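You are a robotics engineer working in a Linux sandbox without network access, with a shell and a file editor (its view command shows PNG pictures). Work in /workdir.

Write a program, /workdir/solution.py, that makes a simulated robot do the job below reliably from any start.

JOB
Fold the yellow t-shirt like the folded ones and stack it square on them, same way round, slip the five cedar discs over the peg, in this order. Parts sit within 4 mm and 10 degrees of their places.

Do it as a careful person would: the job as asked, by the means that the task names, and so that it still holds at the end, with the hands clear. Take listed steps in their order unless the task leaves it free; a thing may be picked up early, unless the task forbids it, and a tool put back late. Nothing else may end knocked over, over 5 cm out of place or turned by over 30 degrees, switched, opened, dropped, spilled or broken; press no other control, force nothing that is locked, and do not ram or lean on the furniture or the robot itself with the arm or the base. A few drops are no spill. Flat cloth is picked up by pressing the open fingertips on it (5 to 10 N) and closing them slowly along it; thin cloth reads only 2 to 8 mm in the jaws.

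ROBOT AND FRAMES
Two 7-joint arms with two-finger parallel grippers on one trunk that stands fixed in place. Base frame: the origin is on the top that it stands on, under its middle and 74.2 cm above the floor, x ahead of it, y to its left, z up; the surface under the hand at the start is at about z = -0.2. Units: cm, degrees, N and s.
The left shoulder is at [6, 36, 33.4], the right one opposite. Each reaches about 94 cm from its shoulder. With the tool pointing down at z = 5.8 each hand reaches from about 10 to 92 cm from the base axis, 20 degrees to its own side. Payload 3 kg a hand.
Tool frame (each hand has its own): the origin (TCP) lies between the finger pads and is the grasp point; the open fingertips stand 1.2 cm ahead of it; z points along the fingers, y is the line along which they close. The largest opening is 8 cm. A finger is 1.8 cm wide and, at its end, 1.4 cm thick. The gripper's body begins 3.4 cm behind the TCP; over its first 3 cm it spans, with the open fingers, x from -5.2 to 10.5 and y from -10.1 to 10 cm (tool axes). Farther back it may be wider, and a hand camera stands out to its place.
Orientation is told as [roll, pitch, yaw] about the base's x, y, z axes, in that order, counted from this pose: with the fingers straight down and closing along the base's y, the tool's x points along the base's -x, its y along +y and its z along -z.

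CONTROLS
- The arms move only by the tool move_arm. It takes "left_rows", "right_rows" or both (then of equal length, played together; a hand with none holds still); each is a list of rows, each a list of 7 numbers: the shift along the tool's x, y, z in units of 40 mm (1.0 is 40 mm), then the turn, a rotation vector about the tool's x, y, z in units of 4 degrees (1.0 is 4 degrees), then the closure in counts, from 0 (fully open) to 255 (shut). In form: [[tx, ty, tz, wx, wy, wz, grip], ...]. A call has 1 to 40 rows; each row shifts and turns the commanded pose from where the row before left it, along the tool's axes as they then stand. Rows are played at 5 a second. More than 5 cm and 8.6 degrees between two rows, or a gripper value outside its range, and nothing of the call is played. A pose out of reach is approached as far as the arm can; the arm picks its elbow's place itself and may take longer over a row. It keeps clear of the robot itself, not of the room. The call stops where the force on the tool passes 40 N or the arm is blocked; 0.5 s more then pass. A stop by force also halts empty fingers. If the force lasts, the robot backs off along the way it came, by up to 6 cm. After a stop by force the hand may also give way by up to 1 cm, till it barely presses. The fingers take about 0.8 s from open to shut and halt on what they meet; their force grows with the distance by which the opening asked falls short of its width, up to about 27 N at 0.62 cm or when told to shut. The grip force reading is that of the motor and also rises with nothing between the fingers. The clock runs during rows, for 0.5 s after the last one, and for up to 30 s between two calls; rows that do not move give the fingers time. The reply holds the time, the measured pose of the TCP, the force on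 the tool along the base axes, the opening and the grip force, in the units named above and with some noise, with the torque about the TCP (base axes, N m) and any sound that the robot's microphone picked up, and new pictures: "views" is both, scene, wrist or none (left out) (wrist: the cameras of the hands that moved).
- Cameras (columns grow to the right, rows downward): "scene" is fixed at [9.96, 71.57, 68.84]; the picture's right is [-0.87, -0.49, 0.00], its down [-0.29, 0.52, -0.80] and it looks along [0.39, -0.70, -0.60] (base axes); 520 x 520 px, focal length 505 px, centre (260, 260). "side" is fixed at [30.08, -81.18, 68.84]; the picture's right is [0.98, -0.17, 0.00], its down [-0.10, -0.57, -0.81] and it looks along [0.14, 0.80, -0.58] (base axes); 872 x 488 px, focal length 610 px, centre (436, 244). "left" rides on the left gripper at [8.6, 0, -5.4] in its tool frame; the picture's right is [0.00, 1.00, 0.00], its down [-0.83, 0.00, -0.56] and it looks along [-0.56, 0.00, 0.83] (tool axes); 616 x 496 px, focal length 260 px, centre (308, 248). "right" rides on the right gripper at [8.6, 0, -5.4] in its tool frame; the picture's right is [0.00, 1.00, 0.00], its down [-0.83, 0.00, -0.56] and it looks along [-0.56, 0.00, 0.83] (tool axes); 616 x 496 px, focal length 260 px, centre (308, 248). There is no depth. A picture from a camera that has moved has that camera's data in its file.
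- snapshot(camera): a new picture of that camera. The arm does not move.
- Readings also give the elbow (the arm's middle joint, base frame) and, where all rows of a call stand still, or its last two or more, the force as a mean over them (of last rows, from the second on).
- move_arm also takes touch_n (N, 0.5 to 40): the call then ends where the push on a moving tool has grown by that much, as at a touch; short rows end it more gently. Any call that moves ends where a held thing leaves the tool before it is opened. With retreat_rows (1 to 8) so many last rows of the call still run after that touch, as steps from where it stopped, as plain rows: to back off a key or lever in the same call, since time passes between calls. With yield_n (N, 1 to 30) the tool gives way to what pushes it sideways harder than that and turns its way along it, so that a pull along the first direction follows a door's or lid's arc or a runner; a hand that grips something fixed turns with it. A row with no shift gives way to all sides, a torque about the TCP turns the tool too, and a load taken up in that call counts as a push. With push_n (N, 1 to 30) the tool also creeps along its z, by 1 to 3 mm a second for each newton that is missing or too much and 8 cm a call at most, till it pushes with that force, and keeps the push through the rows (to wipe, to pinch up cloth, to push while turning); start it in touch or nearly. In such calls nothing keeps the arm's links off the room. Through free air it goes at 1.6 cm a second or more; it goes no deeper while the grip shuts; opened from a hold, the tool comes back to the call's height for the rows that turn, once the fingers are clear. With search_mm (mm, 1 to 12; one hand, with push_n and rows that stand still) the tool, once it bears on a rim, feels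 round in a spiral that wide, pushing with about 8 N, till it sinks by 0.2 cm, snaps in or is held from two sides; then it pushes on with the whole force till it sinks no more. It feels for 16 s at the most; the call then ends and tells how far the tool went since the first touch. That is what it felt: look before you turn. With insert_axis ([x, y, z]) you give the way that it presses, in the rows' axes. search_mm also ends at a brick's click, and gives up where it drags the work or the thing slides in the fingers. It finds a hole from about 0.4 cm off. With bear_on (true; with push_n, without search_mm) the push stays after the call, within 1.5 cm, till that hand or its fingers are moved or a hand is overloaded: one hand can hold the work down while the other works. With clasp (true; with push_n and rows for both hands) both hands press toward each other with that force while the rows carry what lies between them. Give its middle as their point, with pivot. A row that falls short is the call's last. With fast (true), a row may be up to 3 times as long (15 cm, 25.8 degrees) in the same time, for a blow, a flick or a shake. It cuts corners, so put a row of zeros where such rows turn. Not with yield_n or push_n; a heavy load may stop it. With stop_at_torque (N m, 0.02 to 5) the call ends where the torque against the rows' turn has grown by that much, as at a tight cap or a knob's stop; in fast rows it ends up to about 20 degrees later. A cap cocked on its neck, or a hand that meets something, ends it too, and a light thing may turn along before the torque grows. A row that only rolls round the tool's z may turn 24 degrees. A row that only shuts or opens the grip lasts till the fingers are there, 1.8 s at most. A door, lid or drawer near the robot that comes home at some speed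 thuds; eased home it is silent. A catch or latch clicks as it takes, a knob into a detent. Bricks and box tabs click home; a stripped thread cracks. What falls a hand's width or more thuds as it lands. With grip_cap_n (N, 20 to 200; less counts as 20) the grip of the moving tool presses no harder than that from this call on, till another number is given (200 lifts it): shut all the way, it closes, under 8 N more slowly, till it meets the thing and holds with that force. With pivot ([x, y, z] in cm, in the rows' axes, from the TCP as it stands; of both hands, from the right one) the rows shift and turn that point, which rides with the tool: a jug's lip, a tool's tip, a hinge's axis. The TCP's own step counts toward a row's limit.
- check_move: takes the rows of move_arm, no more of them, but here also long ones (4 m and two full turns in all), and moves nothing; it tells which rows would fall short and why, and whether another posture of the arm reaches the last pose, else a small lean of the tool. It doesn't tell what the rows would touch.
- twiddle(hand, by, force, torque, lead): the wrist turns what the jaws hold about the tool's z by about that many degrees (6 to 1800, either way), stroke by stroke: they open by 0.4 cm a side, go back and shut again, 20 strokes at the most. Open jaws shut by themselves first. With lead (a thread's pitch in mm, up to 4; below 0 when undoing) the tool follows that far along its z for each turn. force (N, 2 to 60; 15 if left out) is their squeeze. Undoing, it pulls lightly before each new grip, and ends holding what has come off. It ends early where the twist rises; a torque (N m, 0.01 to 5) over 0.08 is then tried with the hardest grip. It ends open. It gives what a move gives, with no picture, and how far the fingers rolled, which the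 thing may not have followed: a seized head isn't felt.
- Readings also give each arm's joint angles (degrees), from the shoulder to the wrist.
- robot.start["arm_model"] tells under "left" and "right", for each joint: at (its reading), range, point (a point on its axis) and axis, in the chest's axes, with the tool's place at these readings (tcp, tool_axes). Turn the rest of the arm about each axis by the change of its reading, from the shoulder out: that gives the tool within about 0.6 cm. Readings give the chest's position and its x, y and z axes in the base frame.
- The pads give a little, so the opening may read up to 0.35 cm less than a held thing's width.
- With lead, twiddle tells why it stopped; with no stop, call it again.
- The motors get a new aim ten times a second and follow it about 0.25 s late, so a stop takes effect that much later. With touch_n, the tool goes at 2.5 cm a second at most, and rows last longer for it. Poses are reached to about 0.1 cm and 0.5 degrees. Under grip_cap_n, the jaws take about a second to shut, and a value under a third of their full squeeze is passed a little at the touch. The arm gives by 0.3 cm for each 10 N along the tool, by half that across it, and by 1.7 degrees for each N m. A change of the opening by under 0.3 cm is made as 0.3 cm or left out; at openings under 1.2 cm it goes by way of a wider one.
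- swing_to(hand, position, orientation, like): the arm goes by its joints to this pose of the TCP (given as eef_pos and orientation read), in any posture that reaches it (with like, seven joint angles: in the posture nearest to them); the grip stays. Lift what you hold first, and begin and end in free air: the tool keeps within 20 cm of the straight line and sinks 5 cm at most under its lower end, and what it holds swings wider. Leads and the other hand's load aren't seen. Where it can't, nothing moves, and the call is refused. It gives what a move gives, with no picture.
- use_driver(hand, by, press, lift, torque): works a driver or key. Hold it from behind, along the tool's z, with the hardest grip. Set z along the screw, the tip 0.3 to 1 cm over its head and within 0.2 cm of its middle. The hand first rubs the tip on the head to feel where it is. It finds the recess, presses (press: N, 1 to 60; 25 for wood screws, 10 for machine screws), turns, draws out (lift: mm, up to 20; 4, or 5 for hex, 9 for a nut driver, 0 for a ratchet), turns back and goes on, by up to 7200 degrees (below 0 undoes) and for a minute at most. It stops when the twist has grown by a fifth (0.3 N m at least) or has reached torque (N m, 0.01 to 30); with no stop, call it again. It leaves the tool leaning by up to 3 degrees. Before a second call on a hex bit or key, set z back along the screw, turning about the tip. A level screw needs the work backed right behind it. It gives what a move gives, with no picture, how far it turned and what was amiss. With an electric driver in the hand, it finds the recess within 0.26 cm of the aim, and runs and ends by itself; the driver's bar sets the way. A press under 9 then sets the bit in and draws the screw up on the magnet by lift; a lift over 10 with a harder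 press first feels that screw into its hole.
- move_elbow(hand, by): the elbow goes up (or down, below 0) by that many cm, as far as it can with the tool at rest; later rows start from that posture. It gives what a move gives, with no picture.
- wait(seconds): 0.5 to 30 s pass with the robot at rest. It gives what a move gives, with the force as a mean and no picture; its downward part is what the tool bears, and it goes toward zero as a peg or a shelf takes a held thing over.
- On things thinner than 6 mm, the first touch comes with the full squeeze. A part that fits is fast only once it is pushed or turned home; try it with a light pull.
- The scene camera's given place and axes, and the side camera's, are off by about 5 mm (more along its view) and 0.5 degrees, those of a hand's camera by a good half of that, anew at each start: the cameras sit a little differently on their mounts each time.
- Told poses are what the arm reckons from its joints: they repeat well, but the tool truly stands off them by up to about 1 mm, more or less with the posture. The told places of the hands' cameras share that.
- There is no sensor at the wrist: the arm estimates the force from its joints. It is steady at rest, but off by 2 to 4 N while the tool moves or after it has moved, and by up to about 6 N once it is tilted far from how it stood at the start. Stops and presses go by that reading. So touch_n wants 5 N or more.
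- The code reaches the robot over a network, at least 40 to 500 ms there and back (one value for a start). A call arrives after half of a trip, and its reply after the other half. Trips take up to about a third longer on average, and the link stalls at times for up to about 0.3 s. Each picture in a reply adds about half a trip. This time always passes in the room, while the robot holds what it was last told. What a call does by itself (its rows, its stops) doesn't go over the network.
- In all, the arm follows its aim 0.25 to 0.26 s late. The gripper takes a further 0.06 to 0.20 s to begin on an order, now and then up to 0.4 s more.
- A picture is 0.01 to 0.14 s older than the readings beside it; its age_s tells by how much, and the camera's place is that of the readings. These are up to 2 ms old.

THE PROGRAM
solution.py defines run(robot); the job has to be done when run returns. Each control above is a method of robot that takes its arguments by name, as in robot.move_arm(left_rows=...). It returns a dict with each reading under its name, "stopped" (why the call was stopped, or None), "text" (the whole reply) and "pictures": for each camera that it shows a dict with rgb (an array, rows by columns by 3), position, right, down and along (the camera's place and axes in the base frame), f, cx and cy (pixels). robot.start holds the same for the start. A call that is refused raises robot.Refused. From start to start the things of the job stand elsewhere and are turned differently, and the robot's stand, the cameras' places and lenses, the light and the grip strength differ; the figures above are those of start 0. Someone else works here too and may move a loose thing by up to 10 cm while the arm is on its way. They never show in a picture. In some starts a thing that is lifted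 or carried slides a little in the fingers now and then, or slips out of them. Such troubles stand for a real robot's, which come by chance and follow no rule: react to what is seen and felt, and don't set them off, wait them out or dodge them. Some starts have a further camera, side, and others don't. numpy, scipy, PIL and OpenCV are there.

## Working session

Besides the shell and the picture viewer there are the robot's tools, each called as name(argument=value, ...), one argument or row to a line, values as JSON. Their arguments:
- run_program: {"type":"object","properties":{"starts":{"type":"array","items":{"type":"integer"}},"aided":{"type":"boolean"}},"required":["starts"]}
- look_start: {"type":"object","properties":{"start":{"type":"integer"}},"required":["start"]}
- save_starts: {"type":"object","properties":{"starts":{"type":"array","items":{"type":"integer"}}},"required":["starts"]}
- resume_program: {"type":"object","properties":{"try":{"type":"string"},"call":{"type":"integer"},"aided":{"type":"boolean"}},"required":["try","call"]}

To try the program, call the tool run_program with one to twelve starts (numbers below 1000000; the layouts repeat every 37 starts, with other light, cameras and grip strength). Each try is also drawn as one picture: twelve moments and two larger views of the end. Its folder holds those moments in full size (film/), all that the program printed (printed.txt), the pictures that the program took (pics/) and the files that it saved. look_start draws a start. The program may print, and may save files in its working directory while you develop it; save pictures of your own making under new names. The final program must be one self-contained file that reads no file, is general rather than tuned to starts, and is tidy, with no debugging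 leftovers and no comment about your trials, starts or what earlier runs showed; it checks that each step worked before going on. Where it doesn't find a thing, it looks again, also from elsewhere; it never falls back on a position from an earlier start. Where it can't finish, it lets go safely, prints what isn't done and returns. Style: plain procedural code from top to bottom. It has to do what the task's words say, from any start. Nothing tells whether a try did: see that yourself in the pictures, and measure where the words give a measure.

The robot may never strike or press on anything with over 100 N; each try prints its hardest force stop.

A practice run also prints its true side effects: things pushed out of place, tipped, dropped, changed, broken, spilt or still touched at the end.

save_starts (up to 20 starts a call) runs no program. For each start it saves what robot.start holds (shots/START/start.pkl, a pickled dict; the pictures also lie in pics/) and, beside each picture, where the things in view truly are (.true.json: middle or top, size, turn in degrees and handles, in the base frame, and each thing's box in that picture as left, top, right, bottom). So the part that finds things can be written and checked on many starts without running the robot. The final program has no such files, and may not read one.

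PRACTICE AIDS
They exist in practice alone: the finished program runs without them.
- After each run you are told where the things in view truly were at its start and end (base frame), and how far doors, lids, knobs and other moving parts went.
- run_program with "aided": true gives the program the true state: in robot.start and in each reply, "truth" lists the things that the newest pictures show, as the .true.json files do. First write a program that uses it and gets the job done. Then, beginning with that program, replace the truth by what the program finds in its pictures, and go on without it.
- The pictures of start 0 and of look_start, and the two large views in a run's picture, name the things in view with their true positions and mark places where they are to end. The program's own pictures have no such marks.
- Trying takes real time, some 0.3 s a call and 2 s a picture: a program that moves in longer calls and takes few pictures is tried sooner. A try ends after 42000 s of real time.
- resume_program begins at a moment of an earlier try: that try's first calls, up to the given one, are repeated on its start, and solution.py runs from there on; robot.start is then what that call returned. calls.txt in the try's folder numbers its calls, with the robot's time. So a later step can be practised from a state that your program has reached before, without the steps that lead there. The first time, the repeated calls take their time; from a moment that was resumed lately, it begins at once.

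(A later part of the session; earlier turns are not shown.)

```bash
cd /workdir && ls -la src src_v1 dev && wc -l src/* src_v1/* && cat src/1_base.py
```

```text
dev:
total 236
drwxr-xr-x  2 agent agent  4096 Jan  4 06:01 .
drwxr-xr-x 10 agent agent  4096 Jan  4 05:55 ..
-rw-r--r--  1 agent agent  1240 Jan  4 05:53 arm.py
-rw-r--r--  1 agent agent  1365 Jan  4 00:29 cal.py
-rw-r--r--  1 agent agent  1452 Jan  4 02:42 cal2.py
-rw-r--r--  1 agent agent   789 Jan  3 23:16 e1.py
-rw-r--r--  1 agent agent  1382 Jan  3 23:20 e2.py
-rw-r--r--  1 agent agent  3478 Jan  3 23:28 e3.py
-rw-r--r--  1 agent agent  1223 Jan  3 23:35 e4.py
-rw-r--r--  1 agent agent  1870 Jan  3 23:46 e5.py
-rw-r--r--  1 agent agent  3019 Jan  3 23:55 e6.py
-rw-r--r--  1 agent agent   728 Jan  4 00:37 ed.py
-rw-r--r--  1 agent agent   445 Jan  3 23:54 fk.py
-rw-r--r--  1 agent agent   723 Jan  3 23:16 geo.py
-rw-r--r--  1 agent agent 78067 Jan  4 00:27 lay.pkl
-rw-r--r--  1 agent agent  3842 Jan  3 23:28 lib0.py
-rw-r--r--  1 agent agent  8156 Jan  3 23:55 lib1.py
-rwxr-xr-x  1 agent agent   269 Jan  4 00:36 mk.sh
-rw-r--r--  1 agent agent   453 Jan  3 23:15 mont.py
-rw-r--r--  1 agent agent   765 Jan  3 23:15 ov.py
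-rw-r--r--  1 agent agent   696 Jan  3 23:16 ov2.py
-rw-r--r--  1 agent agent  1444 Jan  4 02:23 r1.py
-rw-r--r--  1 agent agent   348 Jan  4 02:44 r2.py
-rw-r--r--  1 agent agent  1347 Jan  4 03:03 r3.py
-rw-r--r--  1 agent agent  1640 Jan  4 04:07 r4.py
-rw-r--r--  1 agent agent  2125 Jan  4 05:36 r5.py
-rw-r--r--  1 agent agent  1206 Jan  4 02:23 res.py
-rw-r--r--  1 agent agent   844 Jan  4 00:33 seg0.py
-rw-r--r--  1 agent agent  1308 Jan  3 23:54 t.py
-rw-r--r--  1 agent agent  8352 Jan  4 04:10 tail.py
-rw-r--r--  1 agent agent  1054 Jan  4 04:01 tblob.py
-rw-r--r--  1 agent agent  1681 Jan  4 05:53 tcol.py
-rw-r--r--  1 agent agent   700 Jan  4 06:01 tcross.py
-rw-r--r--  1 agent agent  1325 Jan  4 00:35 tfit.py
-rw-r--r--  1 agent agent  1456 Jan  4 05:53 tik.py
-rw-r--r--  1 agent agent   858 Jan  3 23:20 tile.py
-rw-r--r--  1 agent agent  1525 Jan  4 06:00 tplan.py

src:
total 88
drwxr-xr-x  2 agent agent  4096 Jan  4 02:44 .
drwxr-xr-x 10 agent agent  4096 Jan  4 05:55 ..
-rw-r--r--  1 agent agent 17573 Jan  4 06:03 1_base.py
-rw-r--r--  1 agent agent 13686 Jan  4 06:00 2_vision.py
-rw-r--r--  1 agent agent  3860 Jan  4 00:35 3_model.py
-rw-r--r--  1 agent agent 10915 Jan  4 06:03 4_plan.py
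-rw-r--r--  1 agent agent  8791 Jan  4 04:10 5_shirt.py
-rw-r--r--  1 agent agent 10246 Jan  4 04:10 6_discs.py
-rw-r--r--  1 agent agent   638 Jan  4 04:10 7_run.py

src_v1:
total 80
drwxr-xr-x  2 agent agent  4096 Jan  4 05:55 .
drwxr-xr-x 10 agent agent  4096 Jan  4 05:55 ..
-rw-r--r--  1 agent agent 12078 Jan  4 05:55 1_base.py
-rw-r--r--  1 agent agent 13662 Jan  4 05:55 2_vision.py
-rw-r--r--  1 agent agent  3860 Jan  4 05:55 3_model.py
-rw-r--r--  1 agent agent  9807 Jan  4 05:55 4_plan.py
-rw-r--r--  1 agent agent  8791 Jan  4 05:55 5_shirt.py
-rw-r--r--  1 agent agent 10246 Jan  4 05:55 6_discs.py
-rw-r--r--  1 agent agent   638 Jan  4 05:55 7_run.py
   377 src/1_base.py
   274 src/2_vision.py
    89 src/3_model.py
   218 src/4_plan.py
   193 src/5_shirt.py
   219 src/6_discs.py
    13 src/7_run.py
   289 src_v1/1_base.py
   274 src_v1/2_vision.py
    89 src_v1/3_model.py
   189 src_v1/4_plan.py
   193 src_v1/5_shirt.py
   219 src_v1/6_discs.py
    13 src_v1/7_run.py
  2649 total
"""Fold the yellow t-shirt, stack it on the folded ones, then slip the five cedar discs over the peg.

Units are cm, degrees and N, in the base frame. A hand's pose is [x, y, z, yaw, lean_x, lean_y]:
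the lean tells which way, and by how many degrees, the wrist stands off from straight above the fingers.
"""
import cv2
import numpy as np
from scipy import ndimage, optimize
from scipy.spatial.transform import Rotation

# The robot.
HANDS = ("left", "right")
SHOULDER = {"left": np.array([6.0, 36.0, 33.4]), "right": np.array([6.0, -36.0, 33.4])}
MID_YAW = {"left": -45.0, "right": 45.0}
DOWN = np.diag([-1.0, 1.0, -1.0])
CAMERA = np.array([8.6, 0.0, -5.4])
TIP = 1.2
HULL = np.array([(10.3, 2.3, -4.4), (10.3, -2.3, -4.4), (6, 0, -3.4), (3, 10, -3.4), (3, -10, -3.4), (-3, 10, -3.4),
                 (-3, -10, -3.4), (0, 5, -3.4), (0, -5, -3.4), (-5.2, 0, -3.4)])
# Its fixed parts as upright cylinders: x, y, radius, foot, top.
POSTS = [(-1, 0, 2.5, 0, 120), (0, 0, 4.5, 0, 12), (5, 36, 10, 0, 60), (5, -36, 10, 0, 60),
         (6, 36, 13, 27, 40), (6, -36, 13, 27, 40)]
# An arm's joints: link length, offset and twist (Denavit-Hartenberg), angle at the reading 0, and the readings' range.
JOINTS = np.array([(0, 0, 0, 0, -164, 164), (0, 0, -90, 0, -99, 99), (0, 31.6, 90, 0, -164, 164), (8.25, 0, 90, 0, 40, 174),
                   (-8.25, 38.4, -90, 0, -164, 164), (0, 0, 90, 180, -33, 179), (8.8, 20.7, 90, 180, -209, 119)])
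SENSE = {"left": np.array([-1, 1, -1, -1, -1, -1, -1]), "right": np.array([1, 1, 1, -1, 1, -1, 1])}
# An arm's shape as balls: link, x, y, z, radius. The first eight are its foot and upper arm.
BALLS = np.array([(0, 0, 0, -28, 9), (0, 0, 0, -20, 7), (0, 0, 0, -12, 6.5), (0, 0, -7, 0, 6), (1, 0, 0, 7, 6), (1, 0, 0, 0, 6),
                  (1, 0, -10, 2, 6), (1, 0, -17, 0, 5.7), (2, 0, 0, -8, 6), (2, 8.25, 5.5, 0, 5.5), (3, 0, 0, 5.5, 5.5),
                  (3, -8.25, 8, 0, 5.8), (4, 0, 0, -23, 5.6), (4, 0, 5, -17, 4.2), (4, 0, 8.5, -10, 3.2), (4, 0, 8, 0, 5),
                  (4, 0, 0, 0, 5), (5, 8.8, 3.5, 0, 4.6), (5, 8.8, -2, 0, 4.6), (6, 0, 0, -12.7, 4.6), (6, 0, 6.8, -7, 3.6),
                  (6, 0, -6.8, -7, 3.6), (6, 0, 0, -7, 3.6), (6, 7.6, 0, -6.5, 3.2), (6, 0, 0, -1, 2.8)])

# The flat shirt: u runs across from its middle line, v from the hem to the collar.
HALF_SHIRT = np.array([[0, 0], [15.9, 0], [15.9, 25], [18.5, 22.5], [24.7, 29], [13.3, 37], [6.2, 40.3],
                       [5.3, 41.6], [3.5, 39.9], [0, 39.5]])
SHIRT = np.vstack([HALF_SHIRT, HALF_SHIRT[::-1] * [-1, 1]])
DOT = np.array([0.0, 30.0])
HEM, SLEEVE, SEAM = HALF_SHIRT[[1, 4, 5]]
# The two-handed holds that open a shirt out, from the last one back to the first.
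STEPS = ("crease", "edge", "diagonal", "sleeves")
PINCH_Z, LAY_Z, CLEAR_Z = 1.8, 2.8, 17.0
# A pinch this wide takes the layers underneath as well.
WIDE_PINCH = 7.0
PILE_TOP = 4.8
# A style tells for each hand: how far the elbow is swung, the wrist's outward lean at the pinch, at the top of the lay
# and at its end, and its forward lean at the top and at the end. The rows are: usual, least, most, scale of the cost.
STYLE = np.tile([(0, 15, 15, 15, 0, 17), (-90, -22, -40, -22, -40, -18), (90, 20, 45, 20, 40, 18), (50, 20, 30, 20, 30, 10)], 2)
MOVE_COST, TOO_COSTLY = 40, 400

# The cedar discs.
DISCS, DISC_RADIUS, DISC_HEIGHT = 5, 1.8, 1.6
BOARD_TOP, PEG_TOP = 0.8, 9.6

# Maps of the table are indexed [x, y], with PX cells a centimetre.
PX = 5
MAP_CORNER = np.array([-15.0, -110.0])
CELLS = MAP_CORNER + np.indices((115 * PX, 185 * PX)).transpose(1, 2, 0) / PX

# The robot, its last readings, and what has been found out about the table.
world = {}


# ---------------------------------------------------------------- geometry

def unit(angle):
    return np.stack([np.cos(np.radians(angle)), np.sin(np.radians(angle))], -1)


def heading(v):
    return np.degrees(np.arctan2(v[..., 1], v[..., 0]))


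def length(v):
    return np.linalg.norm(v, axis=-1)


def wrap(angle):
    return (angle + 180) % 360 - 180


def frame_at(origin, angle):
    """A plane frame is three rows: its origin and its two axes."""
    return np.array([origin, unit(angle), unit(angle + 90)])


def out_of(frame, points):
    points = np.asarray(points, float)
    return (frame[..., :1, :] if points.ndim > 1 else frame[..., 0, :]) + points @ frame[..., 1:, :]


def into(frame, points):
    return (points - frame[0]) @ frame[1:].T


def resample(polygon, step):
    closed = np.vstack([polygon, polygon[:1]])
    walked = np.r_[0, np.cumsum(length(np.diff(closed, axis=0)))]
    return np.stack([np.interp(np.arange(0, walked[-1], step), walked, c) for c in closed.T], 1)


def sample(grid, points):
    cells = (np.asarray(points, float)[..., :2] - MAP_CORNER) * PX
    return ndimage.map_coordinates(grid, cells.reshape(-1, 2).T, order=1, mode="nearest").reshape(cells.shape[:-1])


def depth_in(mask):
    """The distance to a region's rim: above zero inside it, below zero outside."""
    inside, outside = (cv2.distanceTransform(m.astype(np.uint8), cv2.DIST_L2, 0) for m in (mask, ~mask))
    return np.clip(np.where(mask, inside - 0.5, 0.5 - outside) / PX, -200, 200)


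def region(polygon):
    corners = np.round((polygon - MAP_CORNER)[:, ::-1] * PX * 16).astype(np.int32)
    return cv2.fillPoly(np.zeros(CELLS.shape[:2], np.uint8), [corners], 1, shift=4) > 0


# ---------------------------------------------------------------- the arms

def place(hand, xy, z, yaw, lean=(0, 0)):
    """A pose, or many, with the yaw counted within the wrist's range."""
    xy, lean = np.asarray(xy, float), np.asarray(lean, float)
    mid = heading(xy[..., :2] - SHOULDER[hand][:2]) + MID_YAW[hand]
    return np.stack(np.broadcast_arrays(xy[..., 0], xy[..., 1], z, mid + wrap(yaw - mid), lean[..., 0], lean[..., 1]), -1)


def raised(q, by):
    return q + np.array([0, 0, by, 0, 0, 0])


def backed(q, by):
    """A pose drawn back along its fingers."""
    return q - np.r_[by * tool_axes(q)[:, 2], 0, 0, 0]


def tool_axes(q):
    rows = q.reshape(-1, 6)
    lean = Rotation.from_rotvec(rows[:, [5, 4, 3]] * [-1, 1, 0], degrees=True).as_matrix()
    yaw = Rotation.from_rotvec(rows[:, [5, 4, 3]] * [0, 0, 1], degrees=True).as_matrix()
    return (lean @ yaw @ DOWN).reshape(q.shape[:-1] + (3, 3))


def reading(hand, name):
    return world["reply"][hand + "_" + name]


def measured_axes(hand):
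    return Rotation.from_euler("xyz", reading(hand, "orientation"), degrees=True).as_matrix() @ DOWN


def pose(hand):
    axes, position = measured_axes(hand), reading(hand, "eef_pos")
    lean = unit(heading(-axes[:, 2])) * np.degrees(np.arccos(np.clip(-axes[2, 2], -1, 1)))
    upright = Rotation.from_rotvec([lean[1], -lean[0], 0], degrees=True).as_matrix() @ axes
    return place(hand, position, position[2], heading(-upright[:, 0]), lean)


def is_at(hand, q):
    off = pose(hand) - q
    return length(off[:3]) < 1.2 and length(wrap(off[3:])) < 6


def clear_of_work(hand):
    """A hand's pose, lifted over all that is on the table."""
    return raised(pose(hand), max(0, world["table_z"] + CLEAR_Z - pose(hand)[2]))


def clearance(q, points, gap):
    """How far points keep from the fingers, the palm and the camera of a hand at these poses."""
    local = (points - q[..., None, :3]) @ tool_axes(q)
    local[..., 1] = abs(local[..., 1])
    boxes = np.array([[(-0.9, gap / 2, -3.4), (0.9, gap / 2 + 1.7, TIP)], [(-4, 0, -25), (4, 10.1, -3.4)],
                      [(-5.2, 0, -25), (11, 2.5, -3.4)]])
    return np.min([length(local - np.clip(local, low, high)).min(-1) for low, high in boxes], axis=0)


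def hand_room(hand, q):
    """By how many cm poses keep within the wrist's turn and the hand clear of the things on the table."""
    hull = q[..., None, :3] + HULL @ np.swapaxes(tool_axes(q), -1, -2)
    room = [(175 - abs(wrap(q[..., 3] - heading(q[..., :3] - SHOULDER[hand]) - MID_YAW[hand]))) / 4]
    for depth, top in world["obstacles"].values():
        room.append(2 * np.maximum(-sample(depth, hull), hull[..., 2] - world["table_z"] - top).min(-1))
    if "peg" in world:
        room.append(2 * clearance(q, world["peg"] - np.outer([0, 2.5, 5, 7.5], (0, 0, 1)), 6) - 3)
    return np.min(room, axis=0)


def leeway(hand, q):
    """By how many cm poses keep within the arm's reach and clear of the robot and the things on the table."""
    axes = tool_axes(q)
    along = axes[..., 2]
    stem = q[..., :3] - 20.7 * along
    outward = (stem - SHOULDER[hand]) * [1, 1, 0]
    offset = outward - along * np.sum(outward * along, -1, keepdims=True)
    wrist = stem - 8.8 * offset / length(offset)[..., None]
    span = length(wrist - SHOULDER[hand])
    twist = abs(wrap(q[..., 3] - heading(outward) - MID_YAW[hand]))
    room = [70.5 - span, span - 22.5, length(outward) - 21, (158 - twist) / 4, hand_room(hand, q)]
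    hull = q[..., None, :3] + HULL @ np.swapaxes(axes, -1, -2)
    for x, y, radius, foot, top in POSTS:
        parts = [(hull, 1.0), (stem[..., None, :], 5.0)] + [(wrist[..., None, :], 8.0)] * int(y != SHOULDER[hand][1])
        for points, thick in parts:
            over = abs(points[..., 2] - (foot + top) / 2) - (top - foot) / 2
            room.append(np.maximum(np.hypot(points[..., 0] - x, points[..., 1] - y) - radius, over).min(-1) - thick)
    return np.min(room, axis=0)


def links(hand, joints):
    """The origin and the three axes of each of an arm's links. The last is the tool."""
    turns = unit(joints * SENSE[hand] + JOINTS[:, 3])[..., None]
    origin, (x, y, z) = SHOULDER[hand], np.eye(3)
    frames = np.empty(joints.shape + (4, 3))
    for i, ((reach, offset), (cos, sin)) in enumerate(zip(JOINTS[:, :2], unit(JOINTS[:, 2]))):
        y, z = cos * y + sin * z, cos * z - sin * y
        origin = origin + reach * x + offset * z
        x, y = turns[..., i, 0, :] * x + turns[..., i, 1, :] * y, turns[..., i, 0, :] * y - turns[..., i, 1, :] * x
        for row, vector in enumerate((origin, x, y, z)):
            frames[..., i, row, :] = vector
    return frames


def postures(hand, joints, path):
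    """An arm's joints along a path of poses. Like the robot, it turns them as little as it can at each step."""
    goals, found = tool_axes(path), []
    for i in range(path.shape[-2]):
        for _ in range(3 if i else 10):
            frames = links(hand, joints)
            points, axes = frames[..., 0, :], frames[..., 3, :] * SENSE[hand][:, None]
            rates = np.concatenate([np.cross(axes, points[..., 6:, :] - points) / 40, axes], -1)
            miss = np.concatenate([(path[..., i, :3] - points[..., 6, :]) / 40,
                                   np.cross(frames[..., 6, 1:, :], goals[..., i, :, :], axisb=-2).sum(-2) / 2], -1)
            step = np.degrees(rates @ np.linalg.solve(np.swapaxes(rates, -1, -2) @ rates + 0.002 * np.eye(6), miss[..., None]))[..., 0]
            joints = joints + step * 40 / np.maximum(40, length(step))[..., None]
        found.append(joints)
    return np.stack(found, -2)


def upright(hand, q, swung=0.0):
    """Joints from which an arm comes to a pose with its elbow upright, or swung aside."""
    sense, azimuth = SENSE[hand][0], heading(q[..., :3] - 20 * tool_axes(q)[..., 2] - SHOULDER[hand])
    return np.stack(np.broadcast_arrays(sense * azimuth - swung, 15, swung, 110, 0, 55, sense * (azimuth - q[..., 3])), -1)


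def gap_between(a, b):
    """The least gap between two sets of balls (x, y, z, radius)."""
    squares = length(a[..., :3])[..., None] ** 2 + length(b[..., None, :, :3]) ** 2 - 2 * a[..., :3] @ np.swapaxes(b[..., :3], -1, -2)
    return (np.sqrt(abs(squares)) - a[..., 3:] - b[..., None, :, 3]).min((-1, -2))


def cramped(room):
    """A fault that grows as a room falls below 3 cm, and steeply near 0."""
    return 0.5 * np.maximum(0, 3 - room) + 2.5 * np.maximum(0, 1.3 - room)


def rehearse(paths, starts):
    """Go through both hands' paths in thought. Gives faults for joint limits, reach and collisions."""
    rooms, balls = [], {}
    for hand, path in paths.items():
        joints = postures(hand, starts[hand], path)
        frames = links(hand, joints)[..., BALLS[:, 0].astype(int), :, :]
        middles = out_of(frames, BALLS[:, None, 1:4])[..., 0, :]
        balls[hand] = np.concatenate([middles, 0 * middles[..., :1] + BALLS[:, 4:]], -1)
        rooms += [(np.minimum(joints - JOINTS[:, 4], JOINTS[:, 5] - joints) / (5, 4, 5, 2, 5, 4, 5)).min(-1),
                  3.2 - 2 * length(frames[..., -1, 0, :] - path[..., :3]),
                  (length(middles[..., :2] - POSTS[0][:2]) - BALLS[:, 4]).min(-1) - POSTS[0][2] - 0.5,
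                  gap_between(balls[hand][..., :8, :], balls[hand][..., 13:, :]) - 1,
                  hand_room(hand, path) + 0.5]
    rooms.append(gap_between(balls["left"], balls["right"]) - 1.5)
    return cramped(np.concatenate(np.broadcast_arrays(*rooms), -1))


# ---------------------------------------------------------------- moving


def counts(gap):
    return float(np.clip(255 * (1 - gap / 8), 0, 255))


def play(rows, **options):
    world["reply"] = world["robot"].move_arm(**{hand + "_rows": r for hand, r in rows.items()}, **options)
    return not world["reply"]["stopped"]


def rows_through(hand, path):
    position, axes, rows = np.array(reading(hand, "eef_pos")), measured_axes(hand), []
    for q, turned in zip(path, tool_axes(path)):
        step = np.r_[axes.T @ (q[:3] - position), Rotation.from_matrix(axes.T @ turned).as_rotvec(degrees=True)]
        rows.append([*map(float, step / 4), counts(world["gap"][hand])])
        position, axes = q[:3], turned
    return rows


def follow(paths, **options):
    """Play a row for each pose of the hands' paths. True if the hands arrived."""
    for first in range(0, max(map(len, paths.values())), 40):
        parts = {hand: path[first:first + 40] for hand, path in paths.items()}
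        rows = {hand: rows_through(hand, part) for hand, part in parts.items()}
        stride = max(max(length(row[:3]) / 1.22, length(row[3:6]) / 2.1) for r in rows.values() for row in r)
        if stride > 3 or not play(rows, **options, **({"fast": True} if stride > 1 else {})):
            return False
        if not all(is_at(hand, part[-1]) for hand, part in parts.items()):
            return False
    return True


def go(*stops, speed=22.0, turn=38.0, gap=None, **options):
    """Move through stops, each a dict of a pose for every moving hand. True if the hands arrived.

    Where an arm falls short, its elbow is moved and it goes on from there."""
    ways = {hand: np.array([pose(hand)] + [stop[hand] for stop in stops]) for hand in stops[0]}
    if gap is not None:
        world["gap"].update(dict.fromkeys(ways, gap))
    steps = np.diff(list(ways.values()), axis=1)
    seconds = np.maximum(length(steps[..., :3]) / speed, length(steps[..., 3:]) / turn).max(0)
    due = np.r_[0, np.cumsum(5 * seconds + 1e-6)]
    ticks = np.linspace(0, due[-1], int(np.ceil(due[-1])) + 1)[1:]
    paths = {hand: np.stack([np.interp(ticks, due, c) for c in way.T], 1) for hand, way in ways.items()}
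    for shift in (20, -6, None):
        if follow(paths, **options):
            return True
        text = world["reply"]["text"]
        if shift is None or world["reply"]["stopped"]:
            return False
        if "other arm" in text and len(paths) == 2 and length(pose("left")[:3] - pose("right")[:3]) < 30:
            world["reply"] = world["robot"].move_elbow(hand="right", by=-6)
        else:
            for hand in [hand for hand in paths if hand + " hand out of reach" in text]:
                world["reply"] = world["robot"].move_elbow(hand=hand, by=shift)
        reached = np.argmin(sum(length((path - pose(hand)) / (1, 1, 1, 2, 2, 2)) for hand, path in paths.items()))
        paths = {hand: path[reached:] for hand, path in paths.items()}


def travel(*stops, gap=None):
    return go(*stops, speed=48, turn=95, gap=gap)


def swing_straight(hand, q):
    robot, sign = world["robot"], np.sign(MID_YAW[hand])
    azimuth = heading(backed(q, 20)[:3] - SHOULDER[hand])
    try:
        world["reply"] = robot.swing_to(
            hand=hand, position=q[:3].tolist(),
            orientation=Rotation.from_matrix(tool_axes(q) @ DOWN).as_euler("xyz", degrees=True).tolist(),
            like=[float(sign * azimuth), 15, 0, 110, 0, 55, float(sign * (azimuth - q[3]))])
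    except robot.Refused:
        return False
    return is_at(hand, q)


def swing(hand, q):
    """Lift a hand and bring it to a pose by the arm's joints, so that the elbow ends upright. True if it arrived.

    Where the direct way is barred, the hand is turned farther out, where it has more room."""
    if not is_at(hand, clear_of_work(hand)):
        go({hand: clear_of_work(hand)})
    if swing_straight(hand, q):
        return True
    roomy = place(hand, (44, 0.7 * SHOULDER[hand][1]), 30, q[3], q[4:])
    go({hand: np.r_[0.75 * pose(hand)[:3] + 0.25 * roomy[:3], pose(hand)[3:]]})
    return swing_straight(hand, roomy) and (swing_straight(hand, q) or go({hand: q}, speed=15))


def touch_down(hand, q):
    """Lower a hand slowly toward a pose until it touches. True if it touched."""
    go({hand: q}, speed=1.0, touch_n=6)
    return bool(world["reply"]["stopped"])


def grip(hands, gaps, **options):
    world["gap"].update(dict.fromkeys(hands, gaps[-1]))
    return play(dict.fromkeys(hands, [[0, 0, 0, 0, 0, 0, counts(gap)] for gap in gaps]), **options)


def let_go(hands, gap):
    """Open the fingers and draw them back."""
    grip(hands, [gap])
    return go({hand: backed(pose(hand), 7) for hand in hands})
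```

```bash
cd /workdir && cat src/4_plan.py
```

```text
# ---------------------------------------------------------------- planning holds and lays

def span_of(spots):
    """A span is where the two hands are: [x, y, line, width, run]. The line points from the right hand to the left.

    The run is how far to the left of that line the hands start when they lay the cloth down there."""
    across = spots[..., 0, :] - spots[..., 1, :]
    x, y = np.moveaxis(spots.mean(-2), -1, 0)
    return np.stack([x, y, 90 + wrap(heading(across) - 90), length(across), 0 * x], -1)


def lay_frame(lay):
    """The frame of a laid cloth: toward the left hand, and toward the trailing end."""
    return np.stack([lay[..., :2], unit(lay[..., 2]), unit(lay[..., 2] + 90 * np.sign(lay[..., 4]))], -2)


def move_of(start, lay, *profile):
    """A move pinches at one span and lays at another. Its profile has rows of (phase, share of the run, height).

    The phase is 0 at the pinch, 1 at the top of the lay and 2 at its end."""
    rows = np.array([(0, 0, CLEAR_Z), (0, 0, PINCH_Z), *profile])
    ticks = np.arange(2 * len(rows) - 1) / 2
    return {"start": start, "lay": lay, "profile": np.stack([np.interp(ticks, np.arange(len(rows)), c) for c in rows.T], 1)}


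def hanging_move(start, lay, drop):
    """Lift the shirt clear, lower its end onto the table, and draw it out smooth."""
    return move_of(start, lay, *np.linspace((0, 0, 14), (1, 1, drop + 4), 3), (1.2, 0.92, 0.75 * drop), (2, 0.12, LAY_Z + 3), (2, 0, LAY_Z))


def side_move(spots, inward):
    """Lift a crease back over the strip, which stays down, and lay it again so that its flap goes under."""
    start, strip = span_of(spots), world["pile"]["size"][1]
    lay = span_of(spots + inward[..., None, :]) - (0, 0, 0, 0.3, 0)
    lay[..., 4] = (strip - 1.5) * np.sign(np.sum(unit(lay[..., 2] + 90) * inward, -1))
    return move_of(start, lay, (0.3, 0.1, 6), (0.8, 0.55, strip - 3), (1, 1, strip), (2, 0.17, LAY_Z + 3), (2, 0, LAY_Z))


def pile_move(spots):
    """Carry the doubled strip over the peg and lay it on the pile."""
    start, pile, depth = span_of(spots), world["pile"]["frame"], world["pile"]["size"][0]
    lay = start * (0, 0, 0, 1, 0) + np.r_[out_of(pile, (depth / 2 - WIDE_PINCH / 2, 0.3)), heading(pile[2]), 0.5, depth - 1.5]
    return move_of(start, lay, *np.linspace((0, 0, depth + 6), (1, 1, depth + 12), 4), (1, 1, PILE_TOP + depth + 2),
                   (2, 0.15, PILE_TOP + LAY_Z + 3), (2, 0, PILE_TOP + LAY_Z))


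def hand_paths(move, style):
    """Both hands' poses along a move, with their cameras outward, and the joints to begin with."""
    phase, behind, height = move["profile"].T
    start, lay, share = move["start"][..., None, :], move["lay"][..., None, :], np.minimum(phase, 1)[:, None]
    span = (1 - share) * start + share * lay
    line, width, across = span[..., 2], span[..., 3:4], unit(span[..., 2] + 90)
    width[..., 0, :] += np.clip(20 - width[..., 0, :], 0, 4)
    middle = span[..., :2] + behind[:, None] * lay[..., 4:] * unit(lay[..., 2] + 90)
    blend = np.maximum(0, 1 - abs(phase - np.arange(3)[:, None]))
    paths, joints = {}, {}
    for hand, outward, own in zip(HANDS, (line, line + 180), np.split(style, 2, -1)):
        lean = ((own[..., 1:4] @ blend)[..., None] * unit(outward)
                - (own[..., 4:] @ blend[1:])[..., None] * np.sign(lay[..., 4:]) * across)
        paths[hand] = place(hand, middle + width / 2 * unit(outward), world["table_z"] + height, outward + 180, lean)
        joints[hand] = upright(hand, paths[hand][..., 0, :], own[..., 0])
    return paths, joints


def faults_of(move, style):
    paths, joints = hand_paths(move, style)
    tips = np.concatenate([np.maximum(sample(world["free"], q) - 0.5, 2 * (q[..., 2] - world["table_z"] - 4)) for q in paths.values()], -1)
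    odd = np.broadcast_to((style - STYLE[0]) / STYLE[3], tips.shape[:-1] + (12,))
    return np.concatenate([rehearse(paths, joints), cramped(tips), odd], -1)


def improved(faults, x, low, high):
    """Lower the sum of the squared faults by damped Gauss-Newton steps. Gives that sum and the parameters."""
    scale = (high - low) / 10
    for _ in range(12):
        now, *nudged = faults(x + np.vstack([0 * x, 0.05 * np.diag(scale)]))
        slopes = (np.array(nudged) - now) / 0.05
        slopes[np.where(slopes @ now > 0, x <= low, x >= high)] = 0
        steps = [np.linalg.solve(slopes @ slopes.T + damping * np.eye(len(x)), slopes @ now) for damping in np.geomspace(0.05, 5000, 12)]
        tries = np.clip(x - scale * steps, low, high)
        costs = length(faults(tries)) ** 2
        x = tries[np.argmin(costs)]
        if costs.min() > 0.96 * now @ now - 0.5:
            break
    return costs.min(), x


def best_of(faults, guesses, low, high):
    """Improve the best few guesses that differ, until one is good enough."""
    costs, best = length(faults(guesses)), (np.inf, None)
    for enough in (5, 12, 25, 50, np.inf):
        guess = guesses[np.argmin(costs)]
        costs[length((guesses - guess) / (high - low + 1)) < 0.15] = np.inf
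        best = min(best, improved(faults, guess, low, high), key=lambda found: found[0])
        if best[0] < enough:
            break
    return best


def styles():
    """A spread of styles to start from."""
    picks = np.random.default_rng(0).uniform(STYLE[1], STYLE[2], (120, 12))
    return STYLE[0] + np.linspace(0, 1, len(picks))[:, None] * (picks - STYLE[0])


def with_style(move):
    cost, style = best_of(lambda style: faults_of(move, style), styles(), *STYLE[1:3])
    return dict(move, style=style, cost=cost)


def pinch_cost(spots):
    """Roughly how hard it is to pinch at pairs of points (left, right)."""
    span = span_of(spots)[..., None, :]
    leans = np.array([[0, left, 0, 0, 0, 0, 0, right, 0, 0, 0, 0] for left in (-25, 9) for right in (-25, 9)])
    return (length(faults_of(move_of(span, span), STYLE[0] + leans)) ** 2).min(-1)


def off_bare_table(points):
    return np.maximum(0, 1.5 - sample(world["free"], points)) * np.sqrt(8 / points.shape[-2])


def placements(shape, width, runs, count):
    """A spread of lays that leave a shape on the bare table."""
    x, y, line = np.random.default_rng(0).uniform((-18, -16, 15), (12, 18, 165), (4000, 3)).T
    lays = np.c_[out_of(world["work"], np.c_[x, y]), line, np.full_like(x, width), np.resize(runs, len(x))]
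    lays[:, :2] = out_of(lay_frame(lays), -(shape.min(0) + shape.max(0)) / 2)
    costs = length(off_bare_table(out_of(lay_frame(lays), shape))) ** 2
    return lays[costs < costs.min() + 30][:count]


def held_points(hold):
    """A hold is (step, side, order). These are the points of the flat shirt that the left and the right hand hold."""
    step, side, order = hold
    u = world["pile"]["size"][1] / 2 - 0.25
    points = {"crease": [(u, np.interp(u, *HALF_SHIRT[[6, 5]].T) - 1.3), (u, 1.3)], "edge": [SEAM, HEM],
              "diagonal": [SLEEVE * (-1, 1), HEM], "sleeves": [SLEEVE * (-1, 1), SLEEVE]}[step]
    return np.array(points)[::order] * (side, 1)


def cross_ends():
    """Where the left and the right hand lift the shirt once its sides are folded."""
    depth, width = world["pile"]["size"]
    return np.array([[side * (width / 2 - 3.9), SHIRT[:, 1].max() - depth - 0.5] for side in (1, -1)])


def holds_after(hold):
    """The holds that the shirt offers when it has been laid down from this one."""
    step, side, order = hold
    if step == "crease":
        return [None]
    offered = {"edge": [("crease", -side), ("crease", side), ("edge", -side), ("diagonal", side)],
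               "diagonal": [("edge", side), ("sleeves", side)], "sleeves": [("diagonal", side), ("diagonal", -side)]}[step]
    return [(*kind, way) for kind in offered for way in (order, -order)]


def hanging(held, points):
    """Where points of the shirt hang below two held ones: along their line, and down from it."""
    along, down = np.moveaxis(into(frame_at(held.mean(0), heading(held[0] - held[1])), points), -1, 0)
    return np.stack([along, abs(down) - 1], -1)


def later_moves(hold, following, frames):
    """What comes after laying the shirt down in these frames: the next pinch, or the last two folds."""
    def landed(points):
        return out_of(frames, hanging(held_points(hold), points))

    if following:
        return [move_of(*[span_of(landed(held_points(following)))] * 2)]
    return [side_move(landed(held_points(hold) * (-1, 1)), -frames[..., 2, :]), pile_move(landed(cross_ends()))]


def plan_lay(hold, following, spots=None):
    """The move that lays the shirt down from a hold so that the following one can be taken, face up if that is a crease."""
    held = held_points(hold)
    shape, width = hanging(held, SHIRT_RIM[::2]), length(held[0] - held[1])
    drop = shape[:, 1].max() + 1
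    ways = [1, -1] if following and following[0] != "crease" else [np.sign(unit(heading(held[0] - held[1]) + 90) @ (DOT - held[0]))]

    def move_to(lay):
        if spots is not None:
            return hanging_move(span_of(spots), lay, drop)
        move = hanging_move(lay, lay, drop)
        return dict(move, profile=move["profile"][move["profile"][:, 0] >= 1])

    def faults(x):
        frames, run = lay_frame(x[:, :5]), abs(x[:, 4:5])
        moves = [move_to(x[:, :5])] + later_moves(hold, following, frames)
        tail = out_of(frames, np.outer([-0.5, -0.25, 0, 0.25, 0.5], (min(width, 36), 0))) + run[..., None] * frames[:, 2:]
        return np.hstack([off_bare_table(out_of(frames, shape)), np.maximum(0, 2 - sample(world["bare"], tail)), (run - drop - 4) / 2.5]
                         + [faults_of(move, style) for move, style in zip(moves, np.split(x[:, 5:], len(moves), 1))])

    plans, (usual, low, high, _) = [], np.tile(STYLE, 2 if following else 3)
    for way in sorted(ways):
        lays = placements(shape, width - 2, way * (drop + np.array([4, -2])), 240)
        runs = sorted(way * np.array([0.75 * drop + 2, drop + 6]))
        plans.append(best_of(faults, np.c_[lays, np.tile(usual, (len(lays), 1))],
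                             np.r_[-20, -90, 0, width - 2, runs[0], low], np.r_[100, 40, 180, width - 2, runs[1], high]))
        if plans[0][0] < 15:
            break
    cost, x = min(plans, key=lambda plan: plan[0])
    return dict(move_to(x[:5]), style=x[5:17], cost=cost)


def cost_from(hold, limit):
    """The cost of the cheapest chain of moves from a hold to the pile, or limit if none is cheaper."""
    if hold is None:
        return 0
    best = limit
    for following in holds_after(hold) if limit > MOVE_COST * (STEPS.index(hold[0]) + 1) else []:
        left = best - MOVE_COST - 8
        rest = cost_from(following, left)
        if rest < left:
            if (hold, following) not in world["lay_costs"]:
                world["lay_costs"][hold, following] = plan_lay(hold, following)["cost"]
            best = min(best, MOVE_COST + rest + world["lay_costs"][hold, following])
    return best
```

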